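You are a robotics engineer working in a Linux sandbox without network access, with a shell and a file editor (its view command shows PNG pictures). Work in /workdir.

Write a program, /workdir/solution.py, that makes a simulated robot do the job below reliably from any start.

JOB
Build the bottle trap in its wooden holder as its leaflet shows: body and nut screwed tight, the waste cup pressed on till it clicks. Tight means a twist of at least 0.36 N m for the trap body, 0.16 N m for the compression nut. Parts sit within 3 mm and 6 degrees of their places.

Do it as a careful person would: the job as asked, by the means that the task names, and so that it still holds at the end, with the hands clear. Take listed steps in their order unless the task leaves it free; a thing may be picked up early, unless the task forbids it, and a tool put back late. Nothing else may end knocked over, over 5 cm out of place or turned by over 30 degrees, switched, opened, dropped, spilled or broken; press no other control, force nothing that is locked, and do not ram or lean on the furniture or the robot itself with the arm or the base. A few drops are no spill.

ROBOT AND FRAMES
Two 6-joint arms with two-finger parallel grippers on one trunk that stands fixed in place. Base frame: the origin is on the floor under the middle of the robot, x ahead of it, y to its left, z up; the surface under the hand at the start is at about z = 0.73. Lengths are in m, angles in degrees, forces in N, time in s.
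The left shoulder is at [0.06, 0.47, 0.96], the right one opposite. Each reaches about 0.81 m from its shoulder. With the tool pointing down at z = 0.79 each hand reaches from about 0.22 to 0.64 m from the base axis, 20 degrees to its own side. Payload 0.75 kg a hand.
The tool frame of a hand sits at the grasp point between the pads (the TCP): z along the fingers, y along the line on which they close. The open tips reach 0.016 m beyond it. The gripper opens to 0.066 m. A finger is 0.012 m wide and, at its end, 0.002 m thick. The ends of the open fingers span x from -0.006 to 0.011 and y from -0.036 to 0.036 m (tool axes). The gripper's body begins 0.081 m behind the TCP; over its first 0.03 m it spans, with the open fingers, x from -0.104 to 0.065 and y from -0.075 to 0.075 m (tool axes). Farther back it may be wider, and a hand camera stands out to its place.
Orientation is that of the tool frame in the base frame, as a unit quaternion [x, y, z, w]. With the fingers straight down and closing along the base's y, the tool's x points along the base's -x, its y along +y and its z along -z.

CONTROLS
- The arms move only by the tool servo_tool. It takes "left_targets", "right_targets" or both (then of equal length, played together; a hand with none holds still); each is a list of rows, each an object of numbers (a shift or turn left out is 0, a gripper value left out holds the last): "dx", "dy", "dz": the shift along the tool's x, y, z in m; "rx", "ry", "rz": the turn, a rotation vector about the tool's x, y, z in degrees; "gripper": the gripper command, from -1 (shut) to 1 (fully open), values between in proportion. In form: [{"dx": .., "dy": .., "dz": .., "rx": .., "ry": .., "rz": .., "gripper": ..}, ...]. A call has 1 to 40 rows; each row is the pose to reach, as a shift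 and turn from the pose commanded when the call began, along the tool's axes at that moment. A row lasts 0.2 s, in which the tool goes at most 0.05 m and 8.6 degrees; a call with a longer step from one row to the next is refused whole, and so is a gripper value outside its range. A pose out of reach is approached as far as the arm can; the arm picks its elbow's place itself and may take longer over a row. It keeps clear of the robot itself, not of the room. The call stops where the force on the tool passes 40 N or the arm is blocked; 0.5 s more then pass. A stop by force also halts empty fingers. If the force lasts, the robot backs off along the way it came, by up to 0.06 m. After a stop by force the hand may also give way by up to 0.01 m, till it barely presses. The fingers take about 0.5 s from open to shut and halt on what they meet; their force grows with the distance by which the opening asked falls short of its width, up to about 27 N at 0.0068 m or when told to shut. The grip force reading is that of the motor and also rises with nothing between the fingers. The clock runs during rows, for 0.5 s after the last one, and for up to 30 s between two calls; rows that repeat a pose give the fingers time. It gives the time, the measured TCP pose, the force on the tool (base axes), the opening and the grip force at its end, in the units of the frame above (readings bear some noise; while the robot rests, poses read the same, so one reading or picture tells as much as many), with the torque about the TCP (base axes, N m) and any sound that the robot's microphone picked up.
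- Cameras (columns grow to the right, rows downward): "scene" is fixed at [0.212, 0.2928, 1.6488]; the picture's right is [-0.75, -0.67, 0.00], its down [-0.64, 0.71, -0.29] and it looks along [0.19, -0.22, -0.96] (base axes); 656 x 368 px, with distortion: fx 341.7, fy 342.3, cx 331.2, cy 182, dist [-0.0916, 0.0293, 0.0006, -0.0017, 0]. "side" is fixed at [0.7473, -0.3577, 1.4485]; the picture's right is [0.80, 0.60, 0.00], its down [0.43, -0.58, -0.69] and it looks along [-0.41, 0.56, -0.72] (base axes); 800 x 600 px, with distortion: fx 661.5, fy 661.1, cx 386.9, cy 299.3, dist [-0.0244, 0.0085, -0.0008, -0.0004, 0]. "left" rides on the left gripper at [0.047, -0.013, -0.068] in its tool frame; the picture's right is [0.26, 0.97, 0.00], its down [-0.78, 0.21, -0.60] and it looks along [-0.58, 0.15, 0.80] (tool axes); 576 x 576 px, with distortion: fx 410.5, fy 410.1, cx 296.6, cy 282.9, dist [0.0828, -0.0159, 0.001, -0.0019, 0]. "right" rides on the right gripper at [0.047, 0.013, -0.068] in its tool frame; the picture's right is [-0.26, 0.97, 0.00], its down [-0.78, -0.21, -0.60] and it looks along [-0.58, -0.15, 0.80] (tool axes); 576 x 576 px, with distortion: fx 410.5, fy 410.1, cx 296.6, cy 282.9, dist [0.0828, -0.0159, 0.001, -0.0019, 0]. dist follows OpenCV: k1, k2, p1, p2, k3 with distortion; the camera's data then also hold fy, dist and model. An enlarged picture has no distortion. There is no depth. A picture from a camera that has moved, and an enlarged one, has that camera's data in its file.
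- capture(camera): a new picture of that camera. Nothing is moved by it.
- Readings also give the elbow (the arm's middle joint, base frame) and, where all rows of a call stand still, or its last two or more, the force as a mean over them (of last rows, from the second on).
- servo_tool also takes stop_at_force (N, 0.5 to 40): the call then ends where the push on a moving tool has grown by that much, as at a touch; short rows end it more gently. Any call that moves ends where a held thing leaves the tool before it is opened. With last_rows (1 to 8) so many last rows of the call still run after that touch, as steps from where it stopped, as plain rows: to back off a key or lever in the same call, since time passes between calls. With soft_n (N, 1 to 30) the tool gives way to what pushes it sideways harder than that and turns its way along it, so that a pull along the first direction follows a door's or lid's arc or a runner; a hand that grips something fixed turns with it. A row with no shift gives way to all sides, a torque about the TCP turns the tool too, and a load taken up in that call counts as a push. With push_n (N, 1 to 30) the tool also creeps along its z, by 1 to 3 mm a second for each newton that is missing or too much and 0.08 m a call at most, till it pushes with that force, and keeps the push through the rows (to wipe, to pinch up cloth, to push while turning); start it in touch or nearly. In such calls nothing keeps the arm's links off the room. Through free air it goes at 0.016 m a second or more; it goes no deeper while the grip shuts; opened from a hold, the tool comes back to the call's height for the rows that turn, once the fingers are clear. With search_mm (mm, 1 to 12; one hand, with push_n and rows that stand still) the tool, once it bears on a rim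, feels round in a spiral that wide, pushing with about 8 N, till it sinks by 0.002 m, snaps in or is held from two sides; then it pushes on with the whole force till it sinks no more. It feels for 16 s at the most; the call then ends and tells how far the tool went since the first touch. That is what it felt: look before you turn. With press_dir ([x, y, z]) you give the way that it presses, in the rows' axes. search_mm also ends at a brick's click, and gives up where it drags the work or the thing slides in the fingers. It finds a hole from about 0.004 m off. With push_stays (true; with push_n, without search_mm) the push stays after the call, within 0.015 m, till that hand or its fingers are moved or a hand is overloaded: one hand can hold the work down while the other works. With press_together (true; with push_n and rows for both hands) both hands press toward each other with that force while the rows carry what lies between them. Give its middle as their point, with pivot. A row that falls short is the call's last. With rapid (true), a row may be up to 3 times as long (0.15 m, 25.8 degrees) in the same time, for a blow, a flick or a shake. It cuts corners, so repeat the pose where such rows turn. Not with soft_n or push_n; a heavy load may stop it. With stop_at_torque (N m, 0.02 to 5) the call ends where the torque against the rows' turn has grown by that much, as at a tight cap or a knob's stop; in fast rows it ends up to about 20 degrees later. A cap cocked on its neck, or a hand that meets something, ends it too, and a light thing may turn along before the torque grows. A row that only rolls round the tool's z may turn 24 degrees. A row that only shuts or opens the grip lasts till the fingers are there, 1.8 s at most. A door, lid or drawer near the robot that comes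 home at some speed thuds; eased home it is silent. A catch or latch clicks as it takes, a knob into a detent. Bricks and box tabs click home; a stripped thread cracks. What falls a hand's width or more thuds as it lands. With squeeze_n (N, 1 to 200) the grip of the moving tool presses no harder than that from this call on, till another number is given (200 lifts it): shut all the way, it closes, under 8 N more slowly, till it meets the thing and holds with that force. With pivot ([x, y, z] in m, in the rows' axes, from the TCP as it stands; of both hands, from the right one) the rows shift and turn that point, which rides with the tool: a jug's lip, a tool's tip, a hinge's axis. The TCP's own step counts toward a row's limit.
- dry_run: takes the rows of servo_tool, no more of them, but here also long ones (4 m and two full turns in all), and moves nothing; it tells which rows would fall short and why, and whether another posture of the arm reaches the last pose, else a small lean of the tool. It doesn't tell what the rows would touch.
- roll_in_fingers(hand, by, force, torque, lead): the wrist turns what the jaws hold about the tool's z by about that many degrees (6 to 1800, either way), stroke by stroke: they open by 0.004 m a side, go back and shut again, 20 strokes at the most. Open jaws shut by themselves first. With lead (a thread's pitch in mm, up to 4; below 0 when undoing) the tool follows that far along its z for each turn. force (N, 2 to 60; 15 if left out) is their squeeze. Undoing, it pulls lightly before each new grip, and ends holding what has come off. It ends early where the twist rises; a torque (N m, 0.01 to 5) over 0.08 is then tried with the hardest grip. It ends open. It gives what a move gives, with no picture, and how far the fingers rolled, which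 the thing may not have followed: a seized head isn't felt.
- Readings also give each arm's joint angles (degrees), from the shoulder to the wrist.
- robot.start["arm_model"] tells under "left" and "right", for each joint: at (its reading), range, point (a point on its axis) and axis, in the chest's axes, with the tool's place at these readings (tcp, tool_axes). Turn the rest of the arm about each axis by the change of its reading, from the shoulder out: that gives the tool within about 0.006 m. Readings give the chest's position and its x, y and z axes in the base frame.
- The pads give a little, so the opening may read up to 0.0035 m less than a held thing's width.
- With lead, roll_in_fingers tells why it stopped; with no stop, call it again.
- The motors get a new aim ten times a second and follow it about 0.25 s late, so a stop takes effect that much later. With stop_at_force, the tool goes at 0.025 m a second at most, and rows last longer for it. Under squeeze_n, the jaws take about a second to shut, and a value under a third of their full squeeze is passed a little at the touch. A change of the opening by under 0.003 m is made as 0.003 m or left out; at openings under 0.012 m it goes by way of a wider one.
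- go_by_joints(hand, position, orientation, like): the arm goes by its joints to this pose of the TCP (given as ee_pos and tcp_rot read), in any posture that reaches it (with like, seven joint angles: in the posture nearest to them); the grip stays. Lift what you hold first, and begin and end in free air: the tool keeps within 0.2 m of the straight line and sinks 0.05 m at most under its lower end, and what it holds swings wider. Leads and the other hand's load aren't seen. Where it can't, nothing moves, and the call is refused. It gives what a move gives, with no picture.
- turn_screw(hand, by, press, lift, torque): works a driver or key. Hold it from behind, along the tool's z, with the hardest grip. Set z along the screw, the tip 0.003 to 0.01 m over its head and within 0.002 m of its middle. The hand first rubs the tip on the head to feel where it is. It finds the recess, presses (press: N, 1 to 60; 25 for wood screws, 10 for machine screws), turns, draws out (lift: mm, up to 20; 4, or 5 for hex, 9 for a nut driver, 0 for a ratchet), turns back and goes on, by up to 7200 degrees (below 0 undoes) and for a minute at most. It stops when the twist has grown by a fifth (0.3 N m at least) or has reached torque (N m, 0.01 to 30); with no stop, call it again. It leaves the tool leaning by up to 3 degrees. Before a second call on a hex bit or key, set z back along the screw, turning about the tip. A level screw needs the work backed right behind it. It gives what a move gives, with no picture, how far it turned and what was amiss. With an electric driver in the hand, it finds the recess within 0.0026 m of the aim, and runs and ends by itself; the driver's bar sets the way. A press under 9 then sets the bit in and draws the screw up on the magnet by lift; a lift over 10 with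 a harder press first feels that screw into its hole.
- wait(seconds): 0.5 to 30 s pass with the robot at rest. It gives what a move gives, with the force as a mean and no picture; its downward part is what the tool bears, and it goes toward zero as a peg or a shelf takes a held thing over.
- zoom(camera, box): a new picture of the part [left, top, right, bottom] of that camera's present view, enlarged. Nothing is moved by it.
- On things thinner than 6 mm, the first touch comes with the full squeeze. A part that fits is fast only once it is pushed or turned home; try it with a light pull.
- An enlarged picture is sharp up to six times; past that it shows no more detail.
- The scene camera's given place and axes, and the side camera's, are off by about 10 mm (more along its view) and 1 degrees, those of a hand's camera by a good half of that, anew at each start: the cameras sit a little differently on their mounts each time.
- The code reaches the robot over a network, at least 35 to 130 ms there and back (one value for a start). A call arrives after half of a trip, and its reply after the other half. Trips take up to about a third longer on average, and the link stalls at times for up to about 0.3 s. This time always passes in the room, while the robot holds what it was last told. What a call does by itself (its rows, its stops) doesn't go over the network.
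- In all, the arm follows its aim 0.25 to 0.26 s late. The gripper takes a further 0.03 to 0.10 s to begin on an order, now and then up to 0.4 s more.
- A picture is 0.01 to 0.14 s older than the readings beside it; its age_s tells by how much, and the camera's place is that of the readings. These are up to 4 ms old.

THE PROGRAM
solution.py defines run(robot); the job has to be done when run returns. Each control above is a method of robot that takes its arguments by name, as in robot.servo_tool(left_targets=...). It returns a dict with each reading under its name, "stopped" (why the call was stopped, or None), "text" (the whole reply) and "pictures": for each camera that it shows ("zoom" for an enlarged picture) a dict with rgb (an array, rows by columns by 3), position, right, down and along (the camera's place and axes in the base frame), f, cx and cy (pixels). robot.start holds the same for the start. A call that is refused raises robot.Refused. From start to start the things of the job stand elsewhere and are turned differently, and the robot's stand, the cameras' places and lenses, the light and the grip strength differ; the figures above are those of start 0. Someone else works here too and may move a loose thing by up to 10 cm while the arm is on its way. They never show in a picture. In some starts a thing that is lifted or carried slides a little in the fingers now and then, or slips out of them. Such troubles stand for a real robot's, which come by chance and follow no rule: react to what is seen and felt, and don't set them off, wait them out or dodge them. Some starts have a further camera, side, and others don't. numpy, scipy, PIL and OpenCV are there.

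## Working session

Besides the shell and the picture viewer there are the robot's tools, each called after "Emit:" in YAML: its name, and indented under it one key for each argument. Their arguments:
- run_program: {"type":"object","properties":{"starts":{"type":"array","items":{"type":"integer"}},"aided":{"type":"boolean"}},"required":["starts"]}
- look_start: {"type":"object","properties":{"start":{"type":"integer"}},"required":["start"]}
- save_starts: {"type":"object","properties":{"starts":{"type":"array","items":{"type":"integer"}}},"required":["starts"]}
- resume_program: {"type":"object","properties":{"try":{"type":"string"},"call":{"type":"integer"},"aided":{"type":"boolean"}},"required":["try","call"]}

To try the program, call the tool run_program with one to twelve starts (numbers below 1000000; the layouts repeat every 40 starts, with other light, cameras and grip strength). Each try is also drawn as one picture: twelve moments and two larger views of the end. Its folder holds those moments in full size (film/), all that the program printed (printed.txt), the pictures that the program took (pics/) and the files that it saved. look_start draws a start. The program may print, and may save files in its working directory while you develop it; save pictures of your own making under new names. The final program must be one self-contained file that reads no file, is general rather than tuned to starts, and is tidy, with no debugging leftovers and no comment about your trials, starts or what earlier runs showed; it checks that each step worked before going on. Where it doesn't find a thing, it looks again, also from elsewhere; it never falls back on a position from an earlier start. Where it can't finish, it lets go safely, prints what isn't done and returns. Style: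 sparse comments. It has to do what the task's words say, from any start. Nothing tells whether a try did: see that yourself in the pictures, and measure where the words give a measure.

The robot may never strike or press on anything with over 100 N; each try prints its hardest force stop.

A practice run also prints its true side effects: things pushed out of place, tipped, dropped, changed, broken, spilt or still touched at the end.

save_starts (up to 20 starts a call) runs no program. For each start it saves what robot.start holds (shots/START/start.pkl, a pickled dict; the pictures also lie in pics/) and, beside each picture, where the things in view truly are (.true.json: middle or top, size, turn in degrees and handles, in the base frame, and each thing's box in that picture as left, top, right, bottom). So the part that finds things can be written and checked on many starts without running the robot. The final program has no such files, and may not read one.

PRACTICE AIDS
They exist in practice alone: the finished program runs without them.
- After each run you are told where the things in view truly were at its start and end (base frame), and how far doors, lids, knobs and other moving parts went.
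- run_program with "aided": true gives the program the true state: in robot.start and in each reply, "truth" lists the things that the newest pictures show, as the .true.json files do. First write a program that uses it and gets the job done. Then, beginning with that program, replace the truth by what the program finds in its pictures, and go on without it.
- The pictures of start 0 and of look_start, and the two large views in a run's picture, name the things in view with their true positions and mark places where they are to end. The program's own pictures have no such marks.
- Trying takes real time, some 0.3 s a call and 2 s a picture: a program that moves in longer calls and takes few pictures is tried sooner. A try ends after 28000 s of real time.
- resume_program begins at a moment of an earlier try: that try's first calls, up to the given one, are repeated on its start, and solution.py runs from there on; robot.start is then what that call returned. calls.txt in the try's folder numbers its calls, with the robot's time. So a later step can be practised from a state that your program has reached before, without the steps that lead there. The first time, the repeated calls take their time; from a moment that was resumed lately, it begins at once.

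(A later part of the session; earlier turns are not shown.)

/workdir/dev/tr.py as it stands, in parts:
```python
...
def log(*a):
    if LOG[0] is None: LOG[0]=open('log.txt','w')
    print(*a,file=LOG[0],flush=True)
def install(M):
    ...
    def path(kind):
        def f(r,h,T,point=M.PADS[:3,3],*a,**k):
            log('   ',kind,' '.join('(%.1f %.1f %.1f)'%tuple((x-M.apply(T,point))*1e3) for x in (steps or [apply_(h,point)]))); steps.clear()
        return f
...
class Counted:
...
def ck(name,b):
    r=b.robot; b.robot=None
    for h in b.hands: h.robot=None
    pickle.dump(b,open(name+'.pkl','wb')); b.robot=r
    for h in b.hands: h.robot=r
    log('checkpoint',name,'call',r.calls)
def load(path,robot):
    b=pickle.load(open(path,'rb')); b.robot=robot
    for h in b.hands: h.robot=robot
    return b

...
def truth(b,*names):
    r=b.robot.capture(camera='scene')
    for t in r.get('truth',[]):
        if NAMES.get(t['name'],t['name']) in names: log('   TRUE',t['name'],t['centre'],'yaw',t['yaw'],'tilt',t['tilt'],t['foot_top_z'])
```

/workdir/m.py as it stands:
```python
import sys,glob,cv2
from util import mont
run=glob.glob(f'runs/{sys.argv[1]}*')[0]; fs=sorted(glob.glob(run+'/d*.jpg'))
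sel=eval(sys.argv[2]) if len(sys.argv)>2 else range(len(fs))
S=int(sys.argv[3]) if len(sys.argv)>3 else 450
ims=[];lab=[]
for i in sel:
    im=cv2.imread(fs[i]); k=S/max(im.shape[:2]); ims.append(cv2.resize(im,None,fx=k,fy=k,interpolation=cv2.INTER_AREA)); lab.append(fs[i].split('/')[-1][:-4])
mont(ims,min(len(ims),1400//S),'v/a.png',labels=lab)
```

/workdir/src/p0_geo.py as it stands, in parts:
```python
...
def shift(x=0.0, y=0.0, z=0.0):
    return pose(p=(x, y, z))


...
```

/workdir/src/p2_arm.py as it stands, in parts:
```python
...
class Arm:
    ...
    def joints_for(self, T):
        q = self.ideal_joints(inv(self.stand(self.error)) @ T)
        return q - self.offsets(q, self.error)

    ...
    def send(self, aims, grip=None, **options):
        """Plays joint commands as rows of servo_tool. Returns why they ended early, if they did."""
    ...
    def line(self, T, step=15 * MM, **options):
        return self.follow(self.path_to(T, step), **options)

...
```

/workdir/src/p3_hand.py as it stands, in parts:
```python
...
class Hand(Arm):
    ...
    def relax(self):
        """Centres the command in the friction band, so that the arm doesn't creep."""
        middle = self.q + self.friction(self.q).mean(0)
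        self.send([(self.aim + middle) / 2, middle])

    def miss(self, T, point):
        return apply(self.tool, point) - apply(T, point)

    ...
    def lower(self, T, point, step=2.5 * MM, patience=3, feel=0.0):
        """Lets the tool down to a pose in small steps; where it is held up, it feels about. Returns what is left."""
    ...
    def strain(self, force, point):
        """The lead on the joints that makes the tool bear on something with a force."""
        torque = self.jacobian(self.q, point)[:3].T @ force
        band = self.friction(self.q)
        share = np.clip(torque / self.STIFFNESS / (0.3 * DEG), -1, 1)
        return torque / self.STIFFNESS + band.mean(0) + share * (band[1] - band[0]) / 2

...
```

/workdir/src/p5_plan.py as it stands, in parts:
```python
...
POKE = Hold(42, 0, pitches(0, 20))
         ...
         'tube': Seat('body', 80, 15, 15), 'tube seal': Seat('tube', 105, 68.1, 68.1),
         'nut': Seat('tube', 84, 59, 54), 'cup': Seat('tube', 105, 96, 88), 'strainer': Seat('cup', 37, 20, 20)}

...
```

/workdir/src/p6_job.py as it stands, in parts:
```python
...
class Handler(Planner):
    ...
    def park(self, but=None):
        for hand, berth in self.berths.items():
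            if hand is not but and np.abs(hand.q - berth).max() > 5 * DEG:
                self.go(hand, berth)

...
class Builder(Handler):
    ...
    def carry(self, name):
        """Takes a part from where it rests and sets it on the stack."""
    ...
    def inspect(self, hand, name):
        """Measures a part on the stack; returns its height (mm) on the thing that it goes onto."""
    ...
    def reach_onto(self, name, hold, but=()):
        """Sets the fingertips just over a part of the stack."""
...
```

View /workdir/v/a.png

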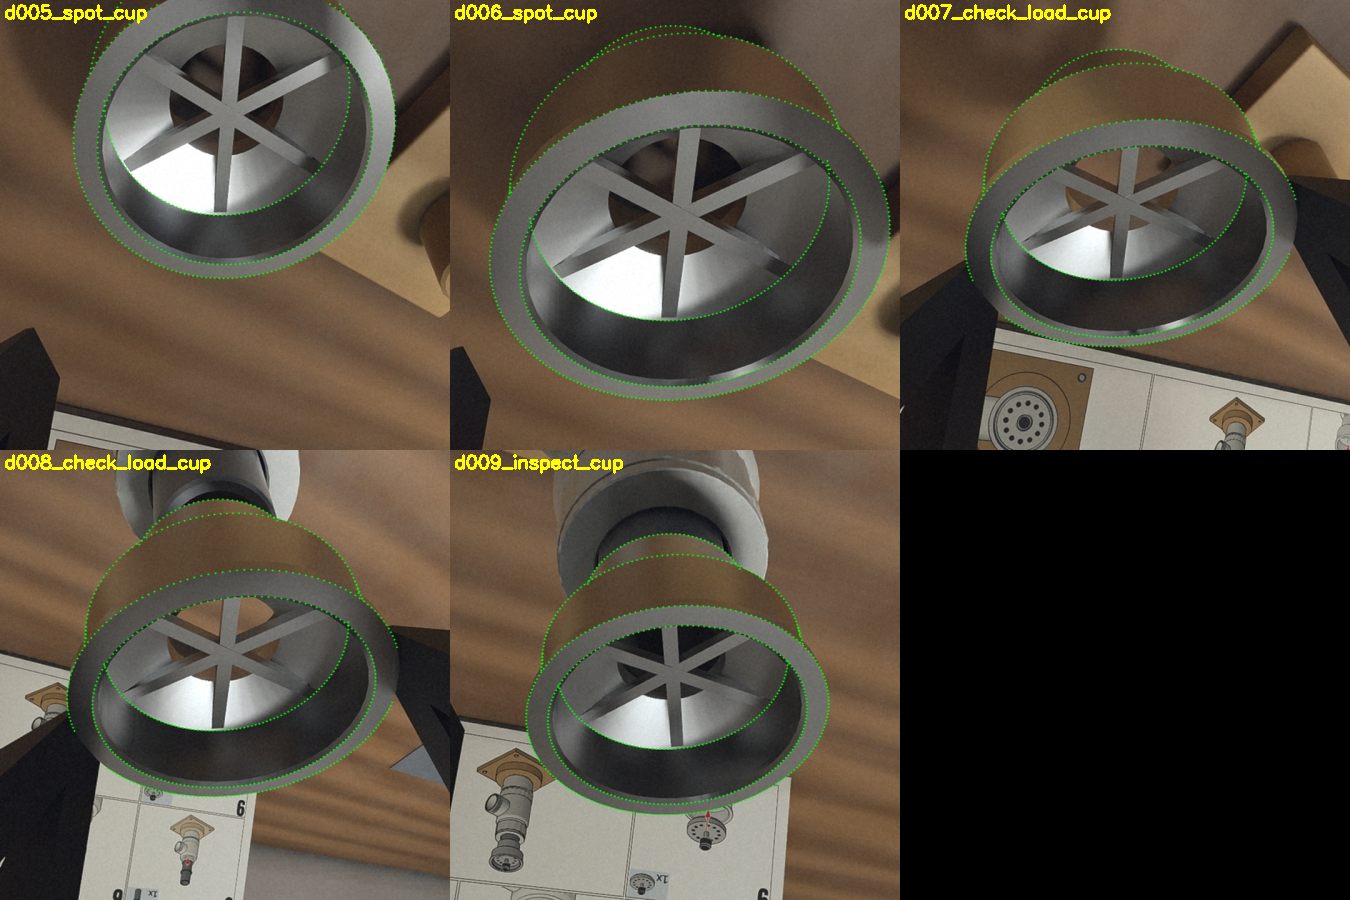

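```bash
cd /workdir; cat > solution.py <<'E'
import sys; sys.path[:0]=['/workdir/dev','/workdir/src']
import tr, p6_job as M
from p6_job import *
def run(robot):
    tr.install(M); r=tr.Counted(robot); r.calls=860
    b=tr.load('/workdir/runs/046_start1/cup.pkl',r)
    hand,T=b.reach_onto('cup',POKE); P=PADS[:3,3]
    T=shift(z=-17.5*MM)@T
    hand.lower(shift(z=3*MM)@T,P,5*MM); left=hand.lower(shift(z=-3*MM)@T,P)
    tr.truth(b,'cup')
    for f in (4,8,12,16,20,24,28,32):
        q=hand.joints_for(shift(z=hand.miss(T,P)[2])@T)
        hand.send(np.linspace(hand.aim,q+hand.strain(-f*UP,P),4)[[1,2,3,3]])
        tr.log(f,hand.miss(T,P)*1e3,hand.reply[hand.side+'_wrist_force'],[l for l in hand.reply['text'].split('\n') if not l.startswith(('time','left','right','chest'))]); tr.truth(b,'cup','bowl')
        if 'click' in hand.reply['text']: break
    hand.relax(); hand.line(shift(z=45*MM)@T,8*MM)
    b.inspect(hand,'cup'); b.fixed.append('cup'); tr.truth(b,'cup'); tr.ck('cup',b)
    try:
        hand=b.carry('strainer'); b.inspect(hand,'strainer')
    except Trouble: pass
    tr.truth(b,'strainer','cup'); b.park()
E
```

```text
(no output)
```

Emit:
resume_program:
  try: "046_start1"
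  call: 860
  aided: true

```text
start 1: the program crashed; ended at 1322 s after 29 calls; force stops 1, the hardest at 40 N; side effects: none; picture: runs/047_start1/film.png
truly, at the start (base frame, m): trap bowl middle [0.607, -0.085, 0.76], turned -13.0 degrees; bowl seal middle [0.347, -0.005, 0.746], turned -80.0 degrees; inlet tube middle [0.395, -0.231, 0.782], turned 7.0 degrees; tube seal middle [0.361, -0.084, 0.747], turned -80.0 degrees; basket strainer middle [0.367, 0.097, 0.744], turned 102.0 degrees; trap body middle [0.595, 0.13, 0.756], turned 166.0 degrees; compression nut middle [0.478, 0.092, 0.742], turned 161.0 degrees; waste cup middle [0.582, -0.261, 0.749], turned 91.0 degrees; seal rest middle [0.353, -0.04, 0.737], turned 10.0 degrees; tube stand middle [0.575, -0.185, 0.747], turned -90.0 degrees; soap tank middle [0.36, 0.26, 0.753], turned -90.0 degrees; drip dish middle [0.445, 0.26, 0.738], turned -90.0 degrees
truly, at the end (base frame, m): trap bowl middle [0.485, -0.06, 0.768], turned -33.0 degrees; bowl seal middle [0.484, -0.06, 0.784], turned -41.0 degrees; inlet tube middle [0.486, -0.06, 0.853], turned -39.0 degrees; tube seal middle [0.485, -0.06, 0.872], turned -39.0 degrees; basket strainer middle [0.367, 0.097, 0.744], turned 102.0 degrees; trap body middle [0.481, -0.071, 0.826], turned -112.0 degrees; compression nut middle [0.485, -0.06, 0.867], turned -96.0 degrees; waste cup middle [0.486, -0.06, 0.911], turned 86.0 degrees; seal rest middle [0.353, -0.039, 0.737], turned 10.0 degrees; tube stand middle [0.575, -0.185, 0.747], turned -90.0 degrees; trap leaflet middle [0.809, -0.07, 0.863], turned -86.0 degrees; bristle head middle [0.54, 0.26, 0.749], turned -90.0 degrees; drip dish middle [0.445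, 0.26, 0.738], turned -90.0 degrees; soap tank middle [0.36, 0.26, 0.753], turned -90.0 degrees; green tea towel middle [0.451, 0.609, 0.754], its own corners [[0.445, 0.627, 0.733], [0.538, 0.499, 0.745], [0.37, 0.535, 0.733], [0.41, 0.743, 0.733]], 23% lying open; tank cap middle [0.615, 0.26, 0.739], turned -90.0 degrees
Traceback (most recent call last):
  File "solution.py", line 13, in run
    hand.send(np.linspace(hand.aim,q+hand.strain(-f*UP,P),4)[[1,2,3,3]])
    ~~~~~~~~~^^^^^^^^^^^^^^^^^^^^^^^^^^^^^^^^^^^^^^^^^^^^^^^^^^^^^^^^^^^
  File "/workdir/src/p2_arm.py", line 167, in send
    raise Trouble('the %s arm was stopped: %s' % (self.side, halt))
p0_geo.Trouble: the right arm was stopped: stopped in row 2 (right hand): the force on the tool passed its limit at 40 N (the readings are from after the stop); the commanded pose is now the measured one
```

```bash
cd /workdir; cut -c1-260 runs/047*/log.txt | grep -v "grip"
```

```text
    settle (-1.7 -2.6 -3.1) (0.9 -0.3 1.8) (0.3 -1.4 -3.2) (-0.6 0.0 0.8) (-0.2 -0.8 0.8) (-0.3 -0.8 1.1) (0.9 -0.7 -0.4) (0.1 -0.3 -1.1)
    lower (-0.5 0.4 13.0) (-0.4 0.7 9.6) (0.6 -1.0 4.5) (-0.2 -0.3 0.3) (-0.6 -0.4 -1.1)
    lower (0.5 0.1 4.5) (0.9 0.6 4.3) (1.4 1.3 4.4)
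   TRUE waste cup [0.487, -0.058, 0.913] yaw 86.0 tilt 1 [0.893, 0.932]
4 [-0.8 -1.   0.8] [-4.9, -4.6, 10.6] []
   TRUE trap bowl [0.485, -0.06, 0.768] yaw -34.0 tilt 0 [0.738, 0.798]
   TRUE waste cup [0.485, -0.06, 0.912] yaw 86.0 tilt 1 [0.892, 0.932]
    reply None {'heard': 'snap'}
8 [-1.5 -1.6 -0.2] [-0.9, -1.7, 18.5] ['heard: snap']
   TRUE trap bowl [0.485, -0.06, 0.768] yaw -33.0 tilt 0 [0.738, 0.798]
   TRUE waste cup [0.485, -0.061, 0.911] yaw 86.0 tilt 1 [0.891, 0.931]
12 [-1.4 -1.5 -0.3] [0.6, 0.6, 25.3] []
   TRUE trap bowl [0.485, -0.06, 0.768] yaw -33.0 tilt 0 [0.738, 0.798]
   TRUE waste cup [0.485, -0.061, 0.911] yaw 86.0 tilt 1 [0.891, 0.931]
16 [-1.  -1.4 -0.4] [1.6, 2.4, 34.8] []
   TRUE trap bowl [0.485, -0.06, 0.768] yaw -33.0 tilt 0 [0.738, 0.798]
   TRUE waste cup [0.485, -0.061, 0.911] yaw 86.0 tilt 0 [0.891, 0.931]
    reply stopped in row 2 (right hand): the force on the tool passed its limit at 40 N (the readings are from after the stop); the commanded pose is now the measured one {'stops so far': '1, the hardest at 40 N', 'stopped in row 2 (right hand)': 'the force on
    reply None {'stops so far': '1, the hardest at 40 N'}
```

```bash
cd /workdir; sed -i "s/'cup': Seat('tube', 105, 96, 88)/'cup': Seat('tube', 105, 92.5, 90)/; s/Seat('cup', 37, 20, 20)/Seat('cup', 37, 24, 24)/" src/p5_plan.py; sed -i "s/if 'click' in hand.reply\['text'\]: break/if 'heard' in hand.reply: break/" solution.py
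```

```text
(no output)
```

Emit:
resume_program:
  try: "046_start1"
  call: 860
  aided: true

```text
start 1: the program ran to its end; ended at 1396 s after 83 calls; force stops 0; side effects: none; picture: runs/048_start1/film.png
truly, at the start (base frame, m): trap bowl middle [0.607, -0.085, 0.76], turned -13.0 degrees; bowl seal middle [0.347, -0.005, 0.746], turned -80.0 degrees; inlet tube middle [0.395, -0.231, 0.782], turned 7.0 degrees; tube seal middle [0.361, -0.084, 0.747], turned -80.0 degrees; basket strainer middle [0.367, 0.097, 0.744], turned 102.0 degrees; trap body middle [0.595, 0.13, 0.756], turned 166.0 degrees; compression nut middle [0.478, 0.092, 0.742], turned 161.0 degrees; waste cup middle [0.582, -0.261, 0.749], turned 91.0 degrees; seal rest middle [0.353, -0.04, 0.737], turned 10.0 degrees; tube stand middle [0.575, -0.185, 0.747], turned -90.0 degrees; soap tank middle [0.36, 0.26, 0.753], turned -90.0 degrees; drip dish middle [0.445, 0.26, 0.738], turned -90.0 degrees
truly, at the end (base frame, m): trap bowl middle [0.485, -0.06, 0.768], turned -33.0 degrees; bowl seal middle [0.484, -0.06, 0.784], turned -41.0 degrees; inlet tube middle [0.486, -0.06, 0.853], turned -39.0 degrees; tube seal middle [0.485, -0.06, 0.872], turned -39.0 degrees; basket strainer middle [0.486, -0.06, 0.929], turned 86.0 degrees; trap body middle [0.481, -0.07, 0.826], turned -112.0 degrees; compression nut middle [0.485, -0.06, 0.867], turned -96.0 degrees; waste cup middle [0.486, -0.06, 0.911], turned 86.0 degrees; plate divider middle [0.425, -0.63, 0.778], turned -90.0 degrees; plate divider middle [0.465, -0.63, 0.778], turned -90.0 degrees; green tea towel middle [0.451, 0.609, 0.754], its own corners [[0.445, 0.627, 0.733], [0.538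, 0.499, 0.745], [0.37, 0.535, 0.733], [0.41, 0.743, 0.733]], 23% lying open; plate divider middle [0.505, -0.63, 0.778], turned -90.0 degrees; divider block middle [0.505, -0.63, 0.741], turned -90.0 degrees; plate divider middle [0.545, -0.63, 0.778], turned -90.0 degrees
```

```bash
cd /workdir; cut -c1-260 runs/048*/log.txt | grep -v "grip" | tail -22; python m.py 048 "range(0,6)" 450
```

```text
   TRUE waste cup [0.486, -0.06, 0.911] yaw 86.0 tilt 0 [0.892, 0.931]
checkpoint cup call 888
survey missing set() t=1329 c=897
take strainer right w 14 lean 20 [-62.2  61.3  47.1   1.9  52.   -2.6] t=1329 c=897
  see spot strainer d [ 0.6  0.8  1.5  0.5  0.2 -0. ] at [389.8  82.  731.5] lean 0.2 0.86 362 #2
  see spot strainer d [ 0.2 -0.   0.  -0.   0.   0. ] at [390.   81.9 731.5] lean 0.2 0.82 323 #3
    settle (-0.1 -1.3 0.7) (0.3 -0.3 1.1)
    settle (-0.0 -0.3 0.9)
  see check_load strainer d [-0.3  0.3  0.3  0.   0.2  0. ] at [388.   78.9 771.8] lean 0.5 0.83 278 #4
   load w 12.2 [10.4 -0.1 36.5] yaw -0.1
insert strainer t=1356 c=914
  see check_load strainer d [-0.1  0.1 -0.  -0.   0.1 -0. ] at [508.9 -78.5 951.6] lean 0.4 0.87 278 #5
   load w 12.5 [10.4  0.  36.5] yaw -15.6
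    settle (1.8 -1.7 0.5) (-1.4 -1.9 -5.3) (-1.2 -0.1 1.1) (-0.1 -0.1 2.5) (0.3 -1.0 -2.6) (-0.8 -0.4 -1.6) (0.4 -0.1 1.7) (1.4 -1.1 1.2)
    lower (-0.3 -0.4 6.4) (-0.1 -1.2 0.5) (-0.2 -1.0 -2.3)
    lower (0.4 0.3 -0.2)
    lower (0.1 0.4 3.4) (-0.3 0.3 0.9) (-0.1 0.0 0.1) (0.3 -0.1 -1.1)
  see inspect strainer d [-0.4 -0.2  0.1  0.1  0.1  0. ] at [508.5 -75.4 916.2] lean 0.1 0.82 240 #6
  see inspect cup d [-0.2  0.2 -0.2  0.1  0.  -0. ] at [508.4 -75.  892.9] lean 0.1 0.83 597 #7
  inspect strainer 23.274484825108633 t=1389 c=941
   TRUE basket strainer [0.486, -0.06, 0.929] yaw 86.0 tilt 0 [0.915, 0.944]
   TRUE waste cup [0.486, -0.06, 0.911] yaw 86.0 tilt 0 [0.892, 0.931]
```

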